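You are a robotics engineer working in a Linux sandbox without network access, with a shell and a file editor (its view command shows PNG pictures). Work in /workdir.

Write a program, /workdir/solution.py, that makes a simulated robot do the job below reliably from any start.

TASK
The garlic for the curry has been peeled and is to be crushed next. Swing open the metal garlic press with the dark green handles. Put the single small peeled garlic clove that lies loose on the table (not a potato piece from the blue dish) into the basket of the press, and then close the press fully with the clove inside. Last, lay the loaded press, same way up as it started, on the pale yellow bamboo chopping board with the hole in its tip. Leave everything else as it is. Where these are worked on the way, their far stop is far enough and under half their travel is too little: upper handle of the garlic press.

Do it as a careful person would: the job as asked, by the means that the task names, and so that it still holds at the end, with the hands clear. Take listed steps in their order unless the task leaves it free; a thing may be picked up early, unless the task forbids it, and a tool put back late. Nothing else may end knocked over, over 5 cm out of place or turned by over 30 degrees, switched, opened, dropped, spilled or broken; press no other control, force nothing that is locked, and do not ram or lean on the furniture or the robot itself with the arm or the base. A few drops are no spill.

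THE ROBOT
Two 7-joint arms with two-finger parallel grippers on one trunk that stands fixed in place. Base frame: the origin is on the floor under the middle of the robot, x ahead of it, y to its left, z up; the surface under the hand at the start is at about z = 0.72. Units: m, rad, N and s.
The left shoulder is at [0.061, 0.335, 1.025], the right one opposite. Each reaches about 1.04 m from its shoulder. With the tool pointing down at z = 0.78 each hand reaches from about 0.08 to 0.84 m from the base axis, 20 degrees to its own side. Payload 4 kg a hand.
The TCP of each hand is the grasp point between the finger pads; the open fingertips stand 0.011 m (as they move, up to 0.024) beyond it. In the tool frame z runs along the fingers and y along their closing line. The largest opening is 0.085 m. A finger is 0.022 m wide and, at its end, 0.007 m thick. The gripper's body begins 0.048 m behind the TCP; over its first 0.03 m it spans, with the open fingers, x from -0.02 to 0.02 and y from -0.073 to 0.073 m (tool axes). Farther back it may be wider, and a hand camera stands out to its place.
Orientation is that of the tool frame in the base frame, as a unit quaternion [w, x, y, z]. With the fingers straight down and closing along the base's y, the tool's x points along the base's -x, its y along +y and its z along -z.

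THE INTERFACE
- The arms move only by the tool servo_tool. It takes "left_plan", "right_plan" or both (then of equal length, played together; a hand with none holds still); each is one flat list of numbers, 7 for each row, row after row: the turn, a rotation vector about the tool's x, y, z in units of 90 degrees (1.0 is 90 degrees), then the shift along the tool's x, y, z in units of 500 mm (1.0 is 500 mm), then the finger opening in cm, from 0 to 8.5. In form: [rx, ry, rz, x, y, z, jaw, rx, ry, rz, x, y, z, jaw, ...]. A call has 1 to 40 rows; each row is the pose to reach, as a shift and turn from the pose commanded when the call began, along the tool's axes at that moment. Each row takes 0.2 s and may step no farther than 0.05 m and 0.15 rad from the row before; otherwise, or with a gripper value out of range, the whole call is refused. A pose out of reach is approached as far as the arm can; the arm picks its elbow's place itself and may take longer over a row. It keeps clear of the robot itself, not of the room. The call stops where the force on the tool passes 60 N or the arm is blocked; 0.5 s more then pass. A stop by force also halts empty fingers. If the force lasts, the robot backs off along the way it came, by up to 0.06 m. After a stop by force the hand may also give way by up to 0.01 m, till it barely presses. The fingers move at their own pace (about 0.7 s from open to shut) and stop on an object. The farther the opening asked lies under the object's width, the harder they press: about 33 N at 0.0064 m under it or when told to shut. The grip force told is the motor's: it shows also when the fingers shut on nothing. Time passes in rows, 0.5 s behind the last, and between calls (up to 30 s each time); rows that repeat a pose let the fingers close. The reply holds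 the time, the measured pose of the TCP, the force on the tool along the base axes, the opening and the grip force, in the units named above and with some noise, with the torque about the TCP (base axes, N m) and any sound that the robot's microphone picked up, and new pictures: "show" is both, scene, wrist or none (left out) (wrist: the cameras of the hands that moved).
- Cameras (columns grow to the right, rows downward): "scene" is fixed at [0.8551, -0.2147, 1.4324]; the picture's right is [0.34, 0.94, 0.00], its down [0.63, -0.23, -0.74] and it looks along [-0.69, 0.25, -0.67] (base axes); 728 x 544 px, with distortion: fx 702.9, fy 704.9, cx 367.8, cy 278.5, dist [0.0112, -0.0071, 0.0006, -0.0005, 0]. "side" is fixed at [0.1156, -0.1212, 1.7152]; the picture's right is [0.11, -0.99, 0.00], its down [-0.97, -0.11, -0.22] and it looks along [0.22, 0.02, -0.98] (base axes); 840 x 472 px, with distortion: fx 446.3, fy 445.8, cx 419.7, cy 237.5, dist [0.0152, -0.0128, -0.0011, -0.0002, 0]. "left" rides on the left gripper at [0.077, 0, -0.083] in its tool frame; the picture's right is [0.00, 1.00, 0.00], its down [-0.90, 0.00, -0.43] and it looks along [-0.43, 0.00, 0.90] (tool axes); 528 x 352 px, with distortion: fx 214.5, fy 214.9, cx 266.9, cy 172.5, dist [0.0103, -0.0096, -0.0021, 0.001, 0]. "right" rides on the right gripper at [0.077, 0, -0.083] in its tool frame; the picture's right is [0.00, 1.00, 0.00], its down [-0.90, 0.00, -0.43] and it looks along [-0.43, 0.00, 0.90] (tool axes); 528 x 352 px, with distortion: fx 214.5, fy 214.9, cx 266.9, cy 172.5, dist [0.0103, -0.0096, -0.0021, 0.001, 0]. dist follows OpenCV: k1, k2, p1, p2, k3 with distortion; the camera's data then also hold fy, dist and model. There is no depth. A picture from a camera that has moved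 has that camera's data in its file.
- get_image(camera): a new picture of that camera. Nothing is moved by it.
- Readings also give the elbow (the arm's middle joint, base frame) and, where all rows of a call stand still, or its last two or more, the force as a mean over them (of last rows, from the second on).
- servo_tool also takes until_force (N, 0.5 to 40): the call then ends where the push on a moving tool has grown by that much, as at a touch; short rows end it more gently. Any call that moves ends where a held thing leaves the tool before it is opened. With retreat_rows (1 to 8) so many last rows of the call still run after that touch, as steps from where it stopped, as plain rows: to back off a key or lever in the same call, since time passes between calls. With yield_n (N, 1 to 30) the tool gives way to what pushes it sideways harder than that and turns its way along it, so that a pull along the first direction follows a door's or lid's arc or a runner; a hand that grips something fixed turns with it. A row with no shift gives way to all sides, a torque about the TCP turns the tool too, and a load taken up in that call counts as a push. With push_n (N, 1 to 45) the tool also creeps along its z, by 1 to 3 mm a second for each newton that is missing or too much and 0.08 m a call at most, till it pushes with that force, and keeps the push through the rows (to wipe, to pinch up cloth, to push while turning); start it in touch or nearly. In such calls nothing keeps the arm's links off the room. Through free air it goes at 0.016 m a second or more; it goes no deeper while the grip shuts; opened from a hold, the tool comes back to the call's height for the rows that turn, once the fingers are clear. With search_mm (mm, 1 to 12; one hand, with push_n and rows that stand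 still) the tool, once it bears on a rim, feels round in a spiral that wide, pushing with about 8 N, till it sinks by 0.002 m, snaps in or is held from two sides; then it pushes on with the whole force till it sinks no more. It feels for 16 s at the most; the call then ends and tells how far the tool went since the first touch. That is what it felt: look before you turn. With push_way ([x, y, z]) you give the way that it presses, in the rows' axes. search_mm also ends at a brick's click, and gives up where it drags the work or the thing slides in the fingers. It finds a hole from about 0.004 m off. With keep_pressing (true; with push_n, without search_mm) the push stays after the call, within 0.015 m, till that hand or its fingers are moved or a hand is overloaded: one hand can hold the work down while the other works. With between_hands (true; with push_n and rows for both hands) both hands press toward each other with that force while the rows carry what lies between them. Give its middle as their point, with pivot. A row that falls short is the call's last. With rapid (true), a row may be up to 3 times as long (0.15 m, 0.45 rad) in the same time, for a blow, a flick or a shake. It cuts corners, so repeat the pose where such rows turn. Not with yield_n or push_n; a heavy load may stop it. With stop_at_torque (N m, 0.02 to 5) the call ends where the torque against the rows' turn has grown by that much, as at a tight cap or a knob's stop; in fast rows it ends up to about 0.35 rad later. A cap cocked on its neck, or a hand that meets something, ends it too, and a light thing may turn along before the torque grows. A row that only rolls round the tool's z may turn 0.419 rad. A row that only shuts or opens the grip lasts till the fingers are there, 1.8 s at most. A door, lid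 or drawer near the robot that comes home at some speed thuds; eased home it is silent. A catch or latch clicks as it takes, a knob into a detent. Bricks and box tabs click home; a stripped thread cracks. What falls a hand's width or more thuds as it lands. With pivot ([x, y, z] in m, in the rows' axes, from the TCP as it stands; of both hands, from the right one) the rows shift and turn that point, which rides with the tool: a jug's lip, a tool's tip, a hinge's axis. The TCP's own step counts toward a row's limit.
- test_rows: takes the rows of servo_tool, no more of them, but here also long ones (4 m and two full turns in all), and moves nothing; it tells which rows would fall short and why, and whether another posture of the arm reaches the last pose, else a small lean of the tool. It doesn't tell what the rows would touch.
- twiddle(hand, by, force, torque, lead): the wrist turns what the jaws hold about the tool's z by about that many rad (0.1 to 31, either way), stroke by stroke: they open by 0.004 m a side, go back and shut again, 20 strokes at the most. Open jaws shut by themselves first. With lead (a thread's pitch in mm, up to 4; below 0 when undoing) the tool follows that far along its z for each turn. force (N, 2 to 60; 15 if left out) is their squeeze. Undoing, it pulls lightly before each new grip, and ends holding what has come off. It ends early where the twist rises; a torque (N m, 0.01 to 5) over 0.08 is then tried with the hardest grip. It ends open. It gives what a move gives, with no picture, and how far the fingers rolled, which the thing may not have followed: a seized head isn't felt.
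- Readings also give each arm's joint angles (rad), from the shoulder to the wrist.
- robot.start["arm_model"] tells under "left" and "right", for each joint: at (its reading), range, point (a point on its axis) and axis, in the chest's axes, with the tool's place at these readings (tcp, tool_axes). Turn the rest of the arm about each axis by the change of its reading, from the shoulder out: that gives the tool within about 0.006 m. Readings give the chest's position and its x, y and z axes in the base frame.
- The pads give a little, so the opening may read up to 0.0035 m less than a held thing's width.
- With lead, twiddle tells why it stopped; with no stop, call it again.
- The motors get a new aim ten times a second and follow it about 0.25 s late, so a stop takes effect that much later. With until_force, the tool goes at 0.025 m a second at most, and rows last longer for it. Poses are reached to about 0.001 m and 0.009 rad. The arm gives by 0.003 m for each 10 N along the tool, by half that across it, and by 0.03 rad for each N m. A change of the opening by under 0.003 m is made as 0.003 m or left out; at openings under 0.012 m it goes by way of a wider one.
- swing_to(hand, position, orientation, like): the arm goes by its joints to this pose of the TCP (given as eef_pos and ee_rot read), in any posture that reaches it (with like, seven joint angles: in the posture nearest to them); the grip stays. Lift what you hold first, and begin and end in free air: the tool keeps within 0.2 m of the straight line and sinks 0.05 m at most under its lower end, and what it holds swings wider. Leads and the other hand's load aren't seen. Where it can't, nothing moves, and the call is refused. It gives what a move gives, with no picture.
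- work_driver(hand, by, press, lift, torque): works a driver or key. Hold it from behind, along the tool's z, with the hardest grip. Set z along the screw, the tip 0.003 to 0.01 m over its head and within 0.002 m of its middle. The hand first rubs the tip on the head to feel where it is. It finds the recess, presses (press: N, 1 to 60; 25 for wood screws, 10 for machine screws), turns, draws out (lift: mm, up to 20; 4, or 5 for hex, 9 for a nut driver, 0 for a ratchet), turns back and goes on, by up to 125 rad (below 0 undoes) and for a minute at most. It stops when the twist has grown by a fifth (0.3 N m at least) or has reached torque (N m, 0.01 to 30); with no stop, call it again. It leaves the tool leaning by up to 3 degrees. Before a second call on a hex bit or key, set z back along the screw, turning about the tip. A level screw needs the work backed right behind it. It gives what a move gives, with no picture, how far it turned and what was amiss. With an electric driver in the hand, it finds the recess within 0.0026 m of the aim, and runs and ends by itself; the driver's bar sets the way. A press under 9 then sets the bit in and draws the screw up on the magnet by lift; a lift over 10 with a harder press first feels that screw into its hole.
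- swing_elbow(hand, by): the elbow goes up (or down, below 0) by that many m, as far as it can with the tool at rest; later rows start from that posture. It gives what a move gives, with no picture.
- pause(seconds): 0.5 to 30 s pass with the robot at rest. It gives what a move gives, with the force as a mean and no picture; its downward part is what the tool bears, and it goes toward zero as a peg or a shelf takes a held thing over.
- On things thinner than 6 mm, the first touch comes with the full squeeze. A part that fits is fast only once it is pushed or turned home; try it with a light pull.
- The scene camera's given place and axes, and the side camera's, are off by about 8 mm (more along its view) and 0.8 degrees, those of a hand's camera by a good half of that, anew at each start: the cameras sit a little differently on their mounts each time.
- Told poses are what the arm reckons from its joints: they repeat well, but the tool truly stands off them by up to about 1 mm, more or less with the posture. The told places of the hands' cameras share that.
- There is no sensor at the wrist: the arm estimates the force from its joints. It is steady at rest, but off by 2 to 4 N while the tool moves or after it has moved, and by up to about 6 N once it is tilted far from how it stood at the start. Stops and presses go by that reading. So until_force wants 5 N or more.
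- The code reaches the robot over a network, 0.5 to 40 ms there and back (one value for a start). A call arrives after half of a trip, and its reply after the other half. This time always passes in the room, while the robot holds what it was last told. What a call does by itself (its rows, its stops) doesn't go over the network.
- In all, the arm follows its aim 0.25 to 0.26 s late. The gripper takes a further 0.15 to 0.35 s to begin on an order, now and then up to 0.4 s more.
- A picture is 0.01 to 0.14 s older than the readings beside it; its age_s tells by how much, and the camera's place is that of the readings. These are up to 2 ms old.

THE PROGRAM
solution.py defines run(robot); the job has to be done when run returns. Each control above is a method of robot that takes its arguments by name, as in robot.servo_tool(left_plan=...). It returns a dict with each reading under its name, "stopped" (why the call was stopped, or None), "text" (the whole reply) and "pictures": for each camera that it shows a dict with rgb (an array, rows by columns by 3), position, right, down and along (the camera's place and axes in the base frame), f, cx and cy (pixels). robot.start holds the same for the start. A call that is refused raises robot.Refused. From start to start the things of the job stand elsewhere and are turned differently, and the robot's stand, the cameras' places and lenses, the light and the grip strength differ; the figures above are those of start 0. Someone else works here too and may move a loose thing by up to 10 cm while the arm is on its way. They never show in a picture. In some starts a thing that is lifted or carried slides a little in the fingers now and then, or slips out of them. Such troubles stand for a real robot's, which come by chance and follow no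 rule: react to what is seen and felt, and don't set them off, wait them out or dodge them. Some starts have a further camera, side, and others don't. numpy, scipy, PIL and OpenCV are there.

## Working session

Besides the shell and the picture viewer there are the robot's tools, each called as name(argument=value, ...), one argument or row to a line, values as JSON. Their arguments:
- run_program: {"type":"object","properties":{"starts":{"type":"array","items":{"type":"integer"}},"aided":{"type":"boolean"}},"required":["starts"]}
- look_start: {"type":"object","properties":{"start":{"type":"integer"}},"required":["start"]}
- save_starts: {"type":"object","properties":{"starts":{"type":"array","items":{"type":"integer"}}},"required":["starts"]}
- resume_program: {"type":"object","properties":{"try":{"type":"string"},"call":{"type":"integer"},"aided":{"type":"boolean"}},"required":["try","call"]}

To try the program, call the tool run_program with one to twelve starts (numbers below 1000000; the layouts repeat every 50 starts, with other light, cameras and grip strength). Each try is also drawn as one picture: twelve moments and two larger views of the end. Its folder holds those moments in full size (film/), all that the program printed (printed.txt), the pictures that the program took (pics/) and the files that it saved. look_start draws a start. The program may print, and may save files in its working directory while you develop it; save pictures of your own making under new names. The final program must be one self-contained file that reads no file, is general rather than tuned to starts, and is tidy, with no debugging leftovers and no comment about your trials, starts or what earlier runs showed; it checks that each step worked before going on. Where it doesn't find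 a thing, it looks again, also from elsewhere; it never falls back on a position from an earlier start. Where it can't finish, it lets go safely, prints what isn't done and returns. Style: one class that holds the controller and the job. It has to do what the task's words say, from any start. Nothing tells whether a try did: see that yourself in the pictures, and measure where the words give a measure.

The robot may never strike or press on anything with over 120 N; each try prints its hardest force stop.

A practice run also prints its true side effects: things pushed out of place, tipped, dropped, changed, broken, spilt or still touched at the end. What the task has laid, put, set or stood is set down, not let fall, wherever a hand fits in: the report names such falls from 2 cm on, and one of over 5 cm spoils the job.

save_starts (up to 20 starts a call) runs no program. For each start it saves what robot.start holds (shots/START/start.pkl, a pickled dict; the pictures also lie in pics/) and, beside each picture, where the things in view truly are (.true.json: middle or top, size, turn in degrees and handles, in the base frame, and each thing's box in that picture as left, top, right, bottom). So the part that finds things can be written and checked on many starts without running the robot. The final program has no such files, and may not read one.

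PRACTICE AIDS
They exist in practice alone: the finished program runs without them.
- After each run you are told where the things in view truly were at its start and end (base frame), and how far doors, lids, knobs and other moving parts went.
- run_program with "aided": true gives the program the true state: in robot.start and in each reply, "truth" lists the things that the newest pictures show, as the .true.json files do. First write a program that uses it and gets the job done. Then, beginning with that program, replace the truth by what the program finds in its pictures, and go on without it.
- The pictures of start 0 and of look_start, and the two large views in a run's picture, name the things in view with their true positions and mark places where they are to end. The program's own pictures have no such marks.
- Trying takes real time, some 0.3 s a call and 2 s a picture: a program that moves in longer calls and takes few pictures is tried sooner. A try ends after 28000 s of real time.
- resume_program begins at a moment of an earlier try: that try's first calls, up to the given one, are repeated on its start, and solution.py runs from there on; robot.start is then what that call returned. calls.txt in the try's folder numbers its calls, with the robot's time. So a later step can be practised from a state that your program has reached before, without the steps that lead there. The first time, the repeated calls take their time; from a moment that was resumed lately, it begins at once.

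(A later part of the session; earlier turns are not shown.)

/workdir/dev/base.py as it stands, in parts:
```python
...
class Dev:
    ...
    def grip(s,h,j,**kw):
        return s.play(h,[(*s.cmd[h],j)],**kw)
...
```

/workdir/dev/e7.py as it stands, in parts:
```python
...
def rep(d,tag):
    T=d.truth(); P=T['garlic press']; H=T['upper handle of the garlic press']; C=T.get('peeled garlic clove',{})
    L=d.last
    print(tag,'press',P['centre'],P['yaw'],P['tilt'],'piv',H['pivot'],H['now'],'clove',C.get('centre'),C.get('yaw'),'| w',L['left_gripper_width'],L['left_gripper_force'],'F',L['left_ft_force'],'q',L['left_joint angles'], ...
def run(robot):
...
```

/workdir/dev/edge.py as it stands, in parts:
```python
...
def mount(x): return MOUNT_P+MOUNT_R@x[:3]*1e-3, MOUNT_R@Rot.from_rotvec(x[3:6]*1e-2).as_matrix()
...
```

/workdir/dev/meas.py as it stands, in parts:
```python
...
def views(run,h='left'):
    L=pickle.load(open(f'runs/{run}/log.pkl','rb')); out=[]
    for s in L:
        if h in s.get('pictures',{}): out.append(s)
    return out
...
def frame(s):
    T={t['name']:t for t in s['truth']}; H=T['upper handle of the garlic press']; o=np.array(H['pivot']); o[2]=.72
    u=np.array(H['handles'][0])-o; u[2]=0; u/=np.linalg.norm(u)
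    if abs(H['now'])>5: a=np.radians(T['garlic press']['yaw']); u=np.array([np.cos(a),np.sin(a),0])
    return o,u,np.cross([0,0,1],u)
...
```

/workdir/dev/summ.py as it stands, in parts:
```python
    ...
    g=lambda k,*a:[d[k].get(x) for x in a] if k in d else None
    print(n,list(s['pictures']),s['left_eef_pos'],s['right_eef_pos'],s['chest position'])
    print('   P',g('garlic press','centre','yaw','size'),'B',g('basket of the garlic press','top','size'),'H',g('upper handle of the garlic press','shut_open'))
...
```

View /tmp/t.png

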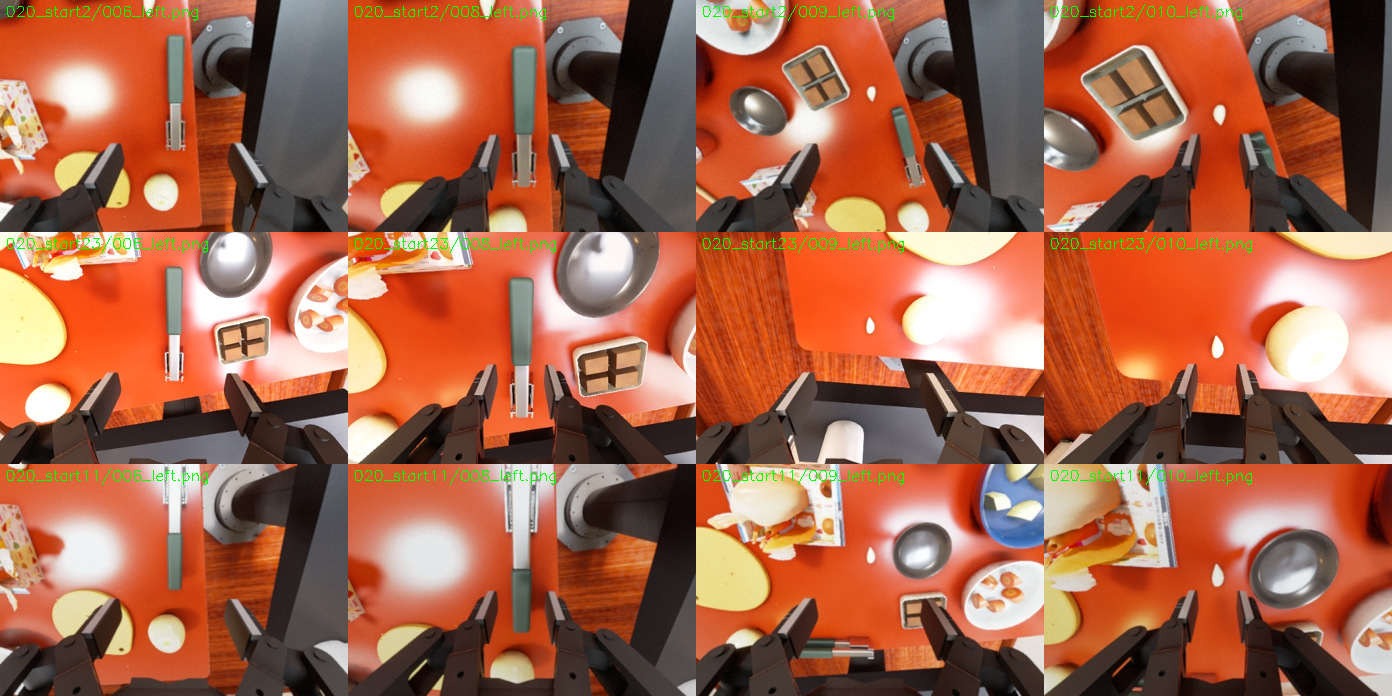

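```bash
mkdir -p /workdir/src; cd /workdir; cat > src/a_head.py <<'E'
"""Open a garlic press, load it with a clove, close it and lay it on the chopping board.

The left arm does all the work and sees with its own hand camera. The press is first turned to
where the arm can follow the whole swing of the upper handle with a firm grip. A press pose is
(x, y, heading, opening): the place of the hinge, the way from there to the tips of the handles
and the angle of the upper handle. Heights are counted from the table top.
"""
from types import SimpleNamespace

import cv2
import numpy as np
from scipy import ndimage
from scipy.spatial.transform import Rotation

UP = np.array([0.0, 0.0, 1.0])
TABLE = 0.72

# The hand camera's nominal mount in the tool frame; the axes' columns are right, down, along.
MOUNT = np.array([0.0768, 0.0, -0.0827])
MOUNT_AXES = np.array([[0.0, -0.9026, -0.4305], [1.0, 0.0, 0.0], [0.0, -0.4305, 0.9026]])

# The press: its parts as (on the upper handle, from, to, half width, bottom, top, chamfer).
PARTS = [(True, 0.0875, 0.179, 0.011, 0.026, 0.038, 0.002),
         (False, 0.0875, 0.179, 0.011, 0.001, 0.013, 0.002),
         (True, -0.0035, 0.0875, 0.008, 0.027, 0.034, 0.001),
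         (False, 0.049, 0.0875, 0.008, 0.004, 0.010, 0.001),
         (False, 0.006, 0.049, 0.016, 0.002, 0.026, 0.0005)]
HINGE_HEIGHT = 0.030
PRESS_LENGTH = 0.179
WIDE_OPEN = np.radians(125)
BASKET = 0.028
RIM_HEIGHT = 0.026

# The board: a round body that runs out into a tip with a hole.
BOARD_HEIGHT = 0.010
BOARD_RADIUS = 0.085
BOARD_HOLE = 0.095

# The part of the table that is mapped: lower corner, size and cell, in the base frame.
MAP_CORNER = np.array([0.10, -0.42])
MAP_SIZE = np.array([0.70, 0.92])
CELL = 0.003


def turn(axis, angle):
    return Rotation.from_rotvec(np.asarray(axis, float) * angle).as_matrix()


def pointing_down(yaw):
    """Tool axes with the fingers straight down; the camera stands on the side away from yaw."""
    return turn(UP, yaw) @ np.diag([-1.0, 1.0, -1.0])


def way(yaw):
    return np.stack([np.cos(yaw), np.sin(yaw)], -1)


def wrap(angle, period=2 * np.pi):
    return (angle + period / 2) % period - period / 2


def at_height(place, height):
    place = np.asarray(place, float)
    return np.concatenate([place[..., :2], np.full(place.shape[:-1] + (1,), TABLE + height)], -1)


def finger_reach(opening):
    """How far the fingertips stand beyond the TCP; they run on links, so it varies."""
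    def link(width):
        return np.sqrt(0.05715 ** 2 - (width / 2 - 0.0053) ** 2)
    return 0.011 + link(opening) - link(0.085)


def sample(image, pixels):
    return ndimage.map_coordinates(image, [pixels[..., 1], pixels[..., 0]], order=1, mode="nearest")


E
cat > src/c_see.py <<'E'
    # ---------------------------------------------------------------- the camera

    def make_view(self, reply):
        """The left picture of a reply, with its camera and the pixels that the fingers leave free."""
        picture = reply["pictures"]["left"]
        told = np.stack([picture["right"], picture["down"], picture["along"]], 1)
        rgb = cv2.GaussianBlur(picture["rgb"].astype(np.float32), (0, 0), 0.7)
        view = SimpleNamespace(
            rgb=rgb, glow=1.7 * rgb[..., 0] - 0.7 * rgb[..., 2], picture=picture,
            tcp=np.array(reply["left_eef_pos"]), tool=told @ MOUNT_AXES.T,
            jaw=reply["left_gripper_width"])
        view.free = self.beside_gripper(view)
        return view

    def project_tool(self, view, points, mount):
        """Pixels of points in the tool frame; mount is the camera's offset (m) and twist (rad)."""
        axes = MOUNT_AXES @ Rotation.from_rotvec(mount[3:]).as_matrix()
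        seen = (points - MOUNT - MOUNT_AXES @ mount[:3]) @ axes
        depth = np.maximum(seen[..., 2], 0.005)
        x, y = seen[..., 0] / depth, seen[..., 1] / depth
        picture = view.picture
        k1, k2, p1, p2, k3 = picture.get("dist", np.zeros(5))
        r2 = np.minimum(x * x + y * y, 3.0)
        gain = 1 + r2 * (k1 + r2 * (k2 + r2 * k3))
        near = r2 < 3.0
        column = x * gain + near * (2 * p1 * x * y + p2 * (r2 + 2 * x * x))
        row = y * gain + near * (2 * p2 * x * y + p1 * (r2 + 2 * y * y))
        return np.stack([picture["f"] * column + picture["cx"],
                         picture.get("fy", picture["f"]) * row + picture["cy"]], -1)

    def project(self, view, points):
        return self.project_tool(view, (points - view.tcp) @ view.tool, self.mount)

    @staticmethod
    def cover(mask, pixels, value):
        hull = cv2.convexHull(np.round(np.clip(pixels, -4000, 4000)).astype(np.int32))
        cv2.fillConvexPoly(mask, hull, value)

    def beside_gripper(self, view):
        inner, tip = view.jaw / 2, finger_reach(view.jaw)
        finger = [(0.012, inner + y, tip + z) for y in (-0.001, 0.009) for z in (0.001, -0.04)]
        links = [(0.014, inner - 0.001, tip - 0.034), (0.014, inner + 0.03, tip - 0.036),
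                 (0.02, inner - 0.002, tip - 0.04), (0.02, 0.003, -0.055), (0.014, 0.075, -0.065)]
        free = np.ones(view.glow.shape, np.uint8)
        for part in (np.array(finger), np.array(links)):
            for side in (1, -1):
                corners = np.vstack([part * [1, side, 1], part * [-1, side, 1]])
                self.cover(free, self.project_tool(view, corners, self.mount), 0)
        free = cv2.erode(free, np.ones((5, 5), np.uint8), borderValue=0)
        return free.astype(np.float32)

    def from_above(self, view, image, height, corner=MAP_CORNER, size=MAP_SIZE, cell=CELL):
        """A picture laid onto a level plane, indexed [x, y], and which cells it really shows."""
        x, y = (corner[k] + np.arange(0, size[k], cell) for k in (0, 1))
        places = np.stack(np.meshgrid(x, y, indexing="ij"), -1)
        pixels = self.project(view, at_height(places, height)).astype(np.float32)
        return (cv2.remap(image, pixels, None, cv2.INTER_LINEAR),
                cv2.remap(view.free, pixels, None, cv2.INTER_LINEAR) > 0.99)

    @staticmethod
    def redness(rgb):
        return (rgb[..., 0] - rgb[..., 1]) / (rgb[..., 0] + rgb[..., 1] + 20)

    # ---------------------------------------------------------------- fitting outlines

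    @staticmethod
    def edges_near(view, pixels, normals, reach):
        """Offsets along the normals to the sharpest dark-to-bright step, and its strength."""
        steps = np.arange(-reach, reach + 0.01, 0.5)
        line = pixels[:, None] + normals[:, None] * steps[:, None]
        half = 0.75 * normals[:, None]
        rise = sample(view.glow, line + half) - sample(view.glow, line - half)
        best, top = rise.argmax(1), rise.max(1)
        weight = np.clip(rise - 0.6 * top[:, None], 0, None) * (abs(steps - steps[best, None]) < 2)
        offsets = (weight * steps).sum(1) / (weight.sum(1) + 1e-9)
        return offsets, top * (best > 0) * (best < len(steps) - 1)

    def snap(self, views, corners, outline, guess, spread, reaches):
        """Move a model's parameters until its outline lies on the pictures' edges.

        corners(view, parameters) gives the pixels of the model's corners; outline(view, pixels)
        gives points between pairs of corners as (first, second, share, outward normal). spread
        tells how far each parameter may plausibly be from the guess.
        """
        values = np.array(guess, float)
        for reach in reaches:
            slopes, gaps, weights = [], [], []
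            for view in views:
                pixels = corners(view, values)
                first, second, share, normals = outline(view, pixels)
                moved = [corners(view, values + nudge) for nudge in 1e-5 * np.eye(len(values))]
                points = [p[first] * (1 - share) + p[second] * share for p in [pixels] + moved]
                offsets, strength = self.edges_near(view, points[0], normals, reach)
                slopes.append(np.stack([((p - points[0]) * normals).sum(1) / 1e-5 for p in points[1:]], 1))
                gaps.append(offsets)
                weights.append(np.clip(strength / 40, 0, 1) ** 2)
            slopes, gaps, weights = np.vstack(slopes), np.concatenate(gaps), np.concatenate(weights)
            change, stiffness = np.zeros(len(values)), 1 / np.square(spread)
            for _ in range(6):
                trust = weights / (1 + np.square((gaps - slopes @ change) / (0.25 * reach)))
                change = np.linalg.solve(slopes.T @ (slopes * trust[:, None]) + np.diag(stiffness),
                                         slopes.T @ (trust * gaps) + stiffness * (guess - values))
            values += change
        return values

    def calibrate(self, views):
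        """Find how the camera really sits on the hand, from the edges of the wide open fingers."""
        inner, outer, tip = 0.0423, 0.0502, finger_reach(0.085)
        ends = np.array([(0.0105, outer - 0.001, tip), (0.0105, inner + 0.002, tip),
                         (0.007, inner, tip + 0.0005), (-0.007, inner, tip + 0.0005),
                         (-0.0092, inner, tip - 0.006), (-0.0092, inner, tip - 0.032),
                         (0.0105, outer, tip - 0.008), (0.0105, outer, tip - 0.001)])
        ends = np.vstack([ends, (ends * [1, -1, 1])[::-1]])
        first = np.repeat(np.arange(0, len(ends), 2), 10)
        share = np.tile(np.linspace(0, 1, 10), len(ends) // 2)[:, None]

        def corners(view, mount):
            return self.project_tool(view, ends, mount)

        def outline(view, pixels):
            along = pixels[first + 1] - pixels[first]
            return first, first + 1, share, along[:, ::-1] * [-1, 1] / np.hypot(*along.T)[:, None]

        shifts = np.mgrid[-10:11, -10:11, -18:19:2].reshape(3, -1).T * 0.001
        points = ends[first] * (1 - share) + ends[first + 1] * share
        pixels = self.project_tool(views[0], points - (shifts @ MOUNT_AXES.T)[:, None], np.zeros(6))
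        normals = outline(views[0], corners(views[0], np.zeros(6)))[3]
        contrast = sum(np.clip(sample(view.glow, pixels + 2 * normals) - sample(view.glow, pixels - 2 * normals),
                               -20, 60).mean(1) for view in views)
        guess = np.r_[shifts[contrast.argmax()], 0, 0, 0]
        self.mount = self.snap(views, corners, outline, guess, [0.003] * 3 + [0.002] * 3, (3, 2, 2))
        for view in views:
            view.free = self.beside_gripper(view)

    # ---------------------------------------------------------------- seeing the press

    @staticmethod
    def press_corners(pose, floor=0.0):
        """The corners of the press's parts in the base frame, sixteen for each part."""
        swing = turn([0, -1, 0], pose[3])
        parts = []
        for upper, start, end, half, bottom, top, cut in PARTS:
            section = [(half, bottom + cut), (half, top - cut), (half - cut, top), (half - cut, bottom)]
            part = np.array([(u, side * v, z - HINGE_HEIGHT) for u in (start, end)
                             for side in (1, -1) for v, z in section])
            parts.append(part @ swing.T if upper else part)
        return np.vstack(parts) @ turn(UP, pose[2]).T + at_height(pose, floor + HINGE_HEIGHT)

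    def press_outline(self, view, pixels):
        """Points on the press's silhouette that neither it nor the gripper hides."""
        hulls = []
        for start in range(0, len(pixels), 16):
            part = pixels[start:start + 16].astype(np.float32)
            hulls.append(start + cv2.convexHull(part, returnPoints=False)[:, 0])
        first, second = np.concatenate(hulls), np.concatenate([np.roll(hull, -1) for hull in hulls])
        along = pixels[second] - pixels[first]
        length = np.hypot(*along.T) + 1e-9
        outward = along[:, ::-1] * [1, -1] / length[:, None]
        counts = np.minimum(length // 3, 80).astype(int)
        edge = np.repeat(np.arange(len(first)), counts)
        share = np.concatenate([(np.arange(n) + 0.5) / max(n, 1) for n in counts])[:, None]
        points = pixels[first[edge]] + along[edge] * share
        keep = sample(view.free, points) > 0.99
        part_of = first // 16
        outside = ((points + 2 * outward[edge])[:, None] - pixels[first]) * outward
        for part in range(len(hulls)):
            hidden = (outside[:, part_of == part].sum(2) < 0).all(1)
            sleeve_end = (part_of[edge] < 2) & (part == part_of[edge] + 2)
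            keep &= ~hidden | sleeve_end
        return first[edge][keep], second[edge][keep], share[keep], outward[edge][keep]

    def press_match(self, views, pose, floor):
        """Share of the press's outline that the pictures bear out; what is hidden counts little."""
        found = shown = 0.0
        for view in views:
            pixels = self.project(view, self.press_corners(pose, floor))
            first, second, share, normals = self.press_outline(view, pixels)
            points = pixels[first] * (1 - share) + pixels[second] * share
            offsets, strength = self.edges_near(view, points, normals, 2.5)
            found += (np.clip(strength / 30, 0, 1) * (abs(offsets) < 1.6)).sum()
            shown += len(points)
        return found / (shown + 15)

    def fit_press(self, views, guess, floor=0.0, swings=False):
        def corners(view, pose):
            return self.project(view, self.press_corners(pose, floor))

        spread = [0.02, 0.02, 0.2, 0.2 if swings else 1e-4]
        pose = self.snap(views, corners, self.press_outline, guess, spread, (8, 5, 3, 2))
        return pose, self.press_match(views, pose, floor)

    def press_candidates(self, view, height):
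        """Places and headings where a dark bar with a paler head stands out from the table."""
        glow, shown = self.from_above(view, view.glow, height)
        if not shown.any():
            return []
        dark = np.clip(1 - glow / np.percentile(glow[shown], 70), 0, 0.6) * shown
        reach = int(0.1 / CELL)
        x, y = np.mgrid[-reach:reach + 1, -reach:reach + 1] * CELL
        best, headings = np.zeros(dark.shape), np.zeros(dark.shape)
        for heading in np.radians(np.arange(0, 360, 5)):
            u = x * np.cos(heading) + y * np.sin(heading) + PRESS_LENGTH / 2
            v = y * np.cos(heading) - x * np.sin(heading)
            length = (u > 0) * (u < PRESS_LENGTH) * np.where(u > PRESS_LENGTH / 2, 2.0, 1.0)
            bands = [length * (abs(v - middle) < 0.006) for middle in (0, 0.024, -0.024)]
            bar, left, right = (cv2.filter2D(dark, -1, band / band.sum()) for band in bands)
            score = bar - np.maximum(left, right)
            headings[score > best] = heading
            best = np.maximum(best, score)
        candidates = []
        peaks = np.argwhere((best == ndimage.maximum_filter(best, 15)) & (best > 0.12))
        for peak in sorted(map(tuple, peaks), key=lambda peak: -best[peak])[:3]:
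            hinge = MAP_CORNER + np.array(peak) * CELL - way(headings[peak]) * PRESS_LENGTH / 2
            candidates.append(np.r_[hinge, headings[peak]])
        return candidates

E
cat > dev/t1.py <<'E'
import sys,pickle,time,glob; sys.path.insert(0,'dev')
exec(open('src/a_head.py').read()+'class J:\n'+open('src/c_see.py').read())
np.set_printoptions(precision=1,suppress=True,linewidth=200)
def tp(s):
    T={t['name']:t for t in s['truth']}
    if 'upper handle of the garlic press' not in T or 'garlic press' not in T: return None
    H=T['upper handle of the garlic press']; u=np.array(H['handles'][0])-H['pivot']
    yaw=np.arctan2(u[1],u[0]) if H['now']<40 else np.arctan2(-u[1],-u[0]) if H['now']>120 else np.radians(T['garlic press']['yaw'])
    return np.array([*H['pivot'][:2],yaw,np.radians(H['now'])])
def err(p,t):
    d=p[:2]-t[:2]; return np.array([1e3*d@way(t[2]),1e3*d@way(t[2]+np.pi/2),np.degrees(wrap(p[2]-t[2])),np.degrees(p[3]-t[3])])
def load(run):
    L=[s for s in pickle.load(open(f'{run}/log.pkl','rb')) if 'left' in s.get('pictures',{})]
    j=J(); j.mount=np.zeros(6); c=[j.make_view(s) for s in L if s['left_gripper_width']>.084][:4]
    if not c: c=[j.make_view(pickle.load(open('shots/0/start.pkl','rb')))]
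    j.calibrate(c); return j,L,[j.make_view(s) for s in L]
def draw(j,v,p):
    im=cv2.resize(v.picture['rgb'],None,fx=2,fy=2); px=j.project(v,j.press_corners(p)); a,b,t,n=j.press_outline(v,px); P=px[a]*(1-t)+px[b]*t
    for q,m in zip(P,n): cv2.line(im,tuple(np.round(q*2+.5).astype(int)),tuple(np.round(q*2+.5+m*3).astype(int)),(0,255,0),1)
    e=cv2.resize(v.free,None,fx=2,fy=2); im[(e>.2)&(e<.8)]=(0,0,255); return im
if __name__=='__main__':
  ims=[]
  for run in sorted(glob.glob('runs/020*')):
    j,L,V=load(run); print(run,j.mount*1e3)
    for i,(s,v) in enumerate(zip(L,V)):
        t=tp(s)
        if t is None: continue
        t0=time.time(); C=j.press_candidates(v,.03); t1=time.time()
        R=[j.fit_press([v],np.r_[c,0]) for c in C]
        p,m=j.fit_press([v],t)
        print('  ',i,err(p,t),round(m,2),'|',' '.join(f'{err(p,t)[:3]} {m:.2f}' for p,m in R),round(t1-t0,2),round(time.time()-t1,2))
        if run.endswith('23') and i in(1,5) or run.endswith('t2') and i in (6,7): ims.append(draw(j,v,p))
  cv2.imwrite('/tmp/t.png',cv2.resize(np.vstack([np.hstack(ims[:2]),np.hstack(ims[2:4])])[...,::-1],None,fx=.7,fy=.7,interpolation=cv2.INTER_AREA))
E
python3 dev/t1.py | sed 's/  */ /g'
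```

```text
runs/020_start11 [ 2.8 3.3 2.9 0.2 -1.3 -5.9]
 0 [-0.1 3.6 -0.7 -0. ] 0.56 | [-0.1 3.7 -0.8] 0.56 [ 268.3 2.1 -179.9] 0.44 [330.2 100.6 173.2] 0.13 0.45 0.02
 1 [-1.1 -2.9 1.1 0. ] 0.58 | [-1.2 3.2 -1.2] 0.67 [-350.4 -116.9 -76. ] 0.33 [248.3 -2. 179.2] 0.54 0.45 0.02
 2 [ 0.6 2.6 -0.3 -0. ] 0.67 | [ 0.7 2.6 -0.3] 0.67 [-265.2 -272.7 18. ] 0.26 [ -77.3 -239.9 -170.5] 0.25 0.44 0.02
 3 [-1.8 1.4 -0.2 -0. ] 0.68 | [-1.8 1.4 -0.2] 0.68 [-358.7 -98.1 -72. ] 0.29 [ 140.1 69.3 -175.8] 0.42 0.46 0.02
 4 [-3. 2.7 -1.1 0. ] 0.59 | [-3. 2.7 -1.1] 0.59 [ 269.2 0.1 -180. ] 0.50 [ 227.6 -252.1 -56.8] 0.06 0.45 0.03
 5 [-3.3 2.5 -1.1 0. ] 0.53 | [ 3.6 2.4 -1.1] 0.50 [ 268.1 -0.1 -180. ] 0.47 [143.5 179.3 36.1] 0.05 0.45 0.03
 6 [ 3.2 0.8 -2.7 0. ] 0.38 | [-320.5 -219.8 -21.9] 0.12 [ -77.7 -308.3 162.7] 0.11 [ -46.5 -258.9 100.5] 0.22 0.45 0.03
 7 [ 1. -9.3 0.1 -0. ] 0.27 | [-172.9 -164.5 -74.7] 0.03 [ -80.4 -401.4 119.4] 0.03 [ 35. -168.4 96.6] 0.06 0.45 0.03
runs/020_start15 [-1.4 -0.3 4.7 -0.2 0.4 0.3]
 0 [-1.6 -2.8 0.3 0. ] 0.53 | [-289.6 -204.1 2.1] 0.45 [ -40. -204.3 177.8] 0.51 [-179.2 304.5 -9.2] 0.46 0.45 0.02
 1 [-0.9 -2.4 0.5 0. ] 0.63 | [425.5 -83.1 95.9] 0.38 [-460.2 296.5 -72. ] 0.17 [-375.9 46.1 100.6] 0.06 0.45 0.02
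 2 [-2.4 3. -1.9 0. ] 0.54 | [ 178.3 5.3 -175. ] 0.39 [-81.9 -19.6 5.8] 0.22 [-176.2 294. -13.1] 0.29 0.46 0.02
 3 [ 0.8 -4. 1.1 0. ] 0.46 | [426.9 -83.3 96.7] 0.35 [-369. -138.9 103.3] 0.12 [-452.6 140.3 -78.4] 0.16 0.45 0.02
 4 [-0.6 -1.2 0.4 -0. ] 0.52 | [-44.8 0. 0.5] 0.50 [ 175. 5.4 -177.2] 0.41 [ 25.1 -253.9 -143.4] 0.05 0.46 0.03
 5 [-0.3 1. -0.4 0. ] 0.64 | [-41.2 0.5 -0. ] 0.48 [179.9 -7.8 175.6] 0.32 [ 56.4 -181.3 -144.3] 0.05 0.45 0.03
 6 [-1. -0.8 0.1 0. ] 0.52 | [252.8 11.9 85.6] 0.21 [239. 276.5 -83. ] 0.16 [-146.5 -273.5 -0.2] 0.21 0.45 0.03
 7 [-1.6 -1.3 -0. 0. ] 0.41 | [ 118.4 -129.1 131.2] 0.11 [-60.3 62.3 -43.4] 0.20 [ -57.7 -202.3 3. ] 0.23 0.46 0.03
runs/020_start2 [ 0.3 -2.8 4.5 -0. 1. 1. ]
 0 [0. 0. 0. 0.] 0.0 | [-391.8 317.7 94. ] 0.32 [-395.9 354.7 93.8] 0.37 [228.2 230.6 50.1] 0.19 0.46 0.02
 1 [-0.8 0.2 -1.1 0. ] 0.54 | [-0.9 -1.5 5.7] 0.25 [-385.3 308.3 -73.9] 0.13 [-116.6 427.5 -3.3] 0.34 0.46 0.02
 2 [-1.3 -4.1 0.3 0. ] 0.67 | [-1.2 -4.2 0.4] 0.67 [ 249.4 -2.6 -179.8] 0.41 [ 53.1 418.9 -174.9] 0.32 0.45 0.02
 3 [-0.8 -3.9 0.4 0. ] 0.74 | [-0.8 -3.9 0.4] 0.74 [214.3 85. 89.2] 0.22 [218.5 373.7 -90.7] 0.21 0.46 0.02
 4 [ 0.9 0.6 -0.3 0. ] 0.63 | [ 0.8 0.9 -0.4] 0.62 [-292.7 113.2 -85.7] 0.25 [-267.6 -142.4 97.1] 0.23 0.47 0.03
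 5 [ 0.3 0.5 -0.3 0. ] 0.7 | [-5.5 0.5 -0.2] 0.64 [-213.2 1.8 8.2] 0.11 [ 125.8 -170.4 -163.8] 0.02 0.46 0.03
 6 [0.6 0.3 0.1 0. ] 0.79 | [0.6 0.3 0.1] 0.79 [232.1 340.2 -38.1] 0.06 [412.4 151.4 125.3] 0.13 0.46 0.03
 7 [-0.2 -3.1 1. 0. ] 0.52 | [ 130.4 -116.3 -172.8] 0.34 [-113.9 -196.6 19. ] 0.08 [ 52. -119.3 5.7] 0.22 0.46 0.03
runs/020_start23 [ 3.3 -1.2 3.7 0. -1. -4.3]
 0 [-3.8 -5.5 2.3 0. ] 0.55 | [214.4 571.3 16.5] 0.41 [108. 527.9 19. ] 0.43 [ 435.1 -278.1 129.7] 0.40 0.46 0.02
 1 [-4.9 3.3 -1.6 0. ] 0.66 | [-4.9 3.3 -1.6] 0.66 [ 106.5 -362.7 20.9] 0.35 [250.9 -3. 179.3] 0.50 0.46 0.02
 2 [-5.1 -1. 0.5 0. ] 0.67 | [-5.2 0.2 -0. ] 0.69 [ -9.8 612.3 -109.8] 0.34 [ 318.3 -156. 160.1] 0.15 0.46 0.02
 3 [-5.8 -3.9 0.6 -0. ] 0.58 | [ 93.5 -368.1 21.9] 0.27 [-5.8 -3.9 0.6] 0.58 [259.3 -2.6 179.9] 0.47 0.46 0.02
 4 [-0.1 0.6 -0.4 0. ] 0.53 | [-0.1 0.5 -0.4] 0.52 [ -83.8 -116.8 -78. ] 0.09 [ -66.2 -380.8 89.9] 0.16 0.46 0.03
 5 [-0. 0.5 -0.3 0. ] 0.63 | [-0. 0.5 -0.3] 0.63 [-39.8 0.6 -0.2] 0.43 [ 45.9 -5.1 172.3] 0.26 0.47 0.03
 6 [0. 0. 0. 0.] 0.0 | [-162.3 -70.6 101.7] 0.56 [-195.1 178.5 -76.1] 0.12 [-101.3 269.5 -120.5] 0.31 0.45 0.02
 7 [0. 0. 0. 0.] 0.0 | [-134.2 326.8 -169.2] 0.07 [-236.6 -62.9 58.5] 0.10 [-358. 250.9 21.2] 0.06 0.45 0.03
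runs/020_start36 [ 1.3 -5.2 -4.8 0.9 -0. 0.4]
 0 [-0.6 -1.6 1. 0. ] 0.65 | [ 257. -375.5 131.9] 0.13 [ 116.6 -201.6 -54.8] 0.25 [182.2 -5.8 175.1] 0.49 0.45 0.02
 1 [-3.2 -2.3 0.7 0. ] 0.61 | [ -86.2 -395.9 -8.8] 0.31 [-26.2 -2.8 0.8] 0.57 [ 376. -271.4 77.9] 0.40 0.45 0.02
 2 [ 2.2 -3.8 2. 0. ] 0.55 | [ 193. 7.6 -177.8] 0.46 [-29.7 19.9 -8.4] 0.39 [ 267.6 27.4 -170.3] 0.31 0.46 0.02
 3 [-4.3 2. -0.9 0. ] 0.53 | [ -82.2 -398.7 -7. ] 0.27 [-106.9 336.5 -107.7] 0.36 [ 73.9 -164.5 -82.7] 0.37 0.46 0.02
 4 [ 0.4 1.1 -0.5 0. ] 0.7 | [ 0.4 1.1 -0.5] 0.70 [-40.8 359.2 -89.6] 0.08 [-74.1 152. 77. ] 0.12 0.45 0.03
 5 [ 0.2 0.9 -0.3 0. ] 0.66 | [ 0.2 0.9 -0.3] 0.66 [-10.7 238.4 159. ] 0.16 [-193.1 379.3 -39.4] 0.11 0.45 0.02
 6 [-0.3 0.3 -0.2 0. ] 0.51 | [ 98.4 -304.3 97.9] 0.14 [-78.4 7.6 -3.9] 0.35 [175. -8.7 176.6] 0.61 0.45 0.03
 7 [-0.7 -0.2 0.7 0. ] 0.43 | [-71.5 -81.4 176.9] 0.07 [-301.3 -60.9 -5.6] 0.06 [-83.8 134.3 155.8] 0.04 0.47 0.03
runs/020_start8 [ 1.7 3.8 -0. 0.1 -0. -1. ]
 0 [ 1.2 9.1 -4.5 0. ] 0.33 | [-349.7 218.5 -46.2] 0.29 [-179. 72.9 143.2] 0.24 [-404.6 60.6 -63.1] 0.22 0.48 0.02
 1 [ 4.4 -0.5 1.2 0. ] 0.51 | [-404.2 131.3 96.7] 0.25 [-299.4 251.1 11. ] 0.30 [-292.7 -213.6 104.8] 0.38 0.48 0.02
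 2 [ 1.3 4.2 -0.7 0. ] 0.68 | [ 313.1 -336. 110.5] 0.30 [231.7 -91.3 -73.6] 0.31 [-351.3 209.9 -44.2] 0.31 0.48 0.02
 3 [ 3.2 -0.4 1.1 0. ] 0.64 | [ 256.8 -164.4 110.5] 0.30 [ 3.2 -0.4 1.1] 0.64 [183.9 50.8 -73.3] 0.28 0.47 0.02
 4 [-2.9 -1.3 0.7 0. ] 0.69 | [-2.9 -1.4 0.7] 0.69 [263.6 -0.4 179.7] 0.61 [ 208.4 11.3 -174.1] 0.32 0.47 0.03
 5 [-0.7 -2.4 1.1 0. ] 0.49 | [ 220.6 -158.8 18.2] 0.12 [ 405.4 -521.7 139.8] 0.06 [ 207.3 -344. -43.9] 0.03 0.47 0.03
 6 [0. 0. 0. 0.] 0.0 | [ -32.4 -298.3 -98.6] 0.13 [ -52.6 -545.8 91.8] 0.13 [ 346.9 -312.3 110.7] 0.27 0.47 0.03
 7 [0. 0. 0. 0.] 0.0 | [ 263.5 -222. -71.4] 0.31 [ 355.4 -494.2 108.6] 0.35 0.47 0.02
```

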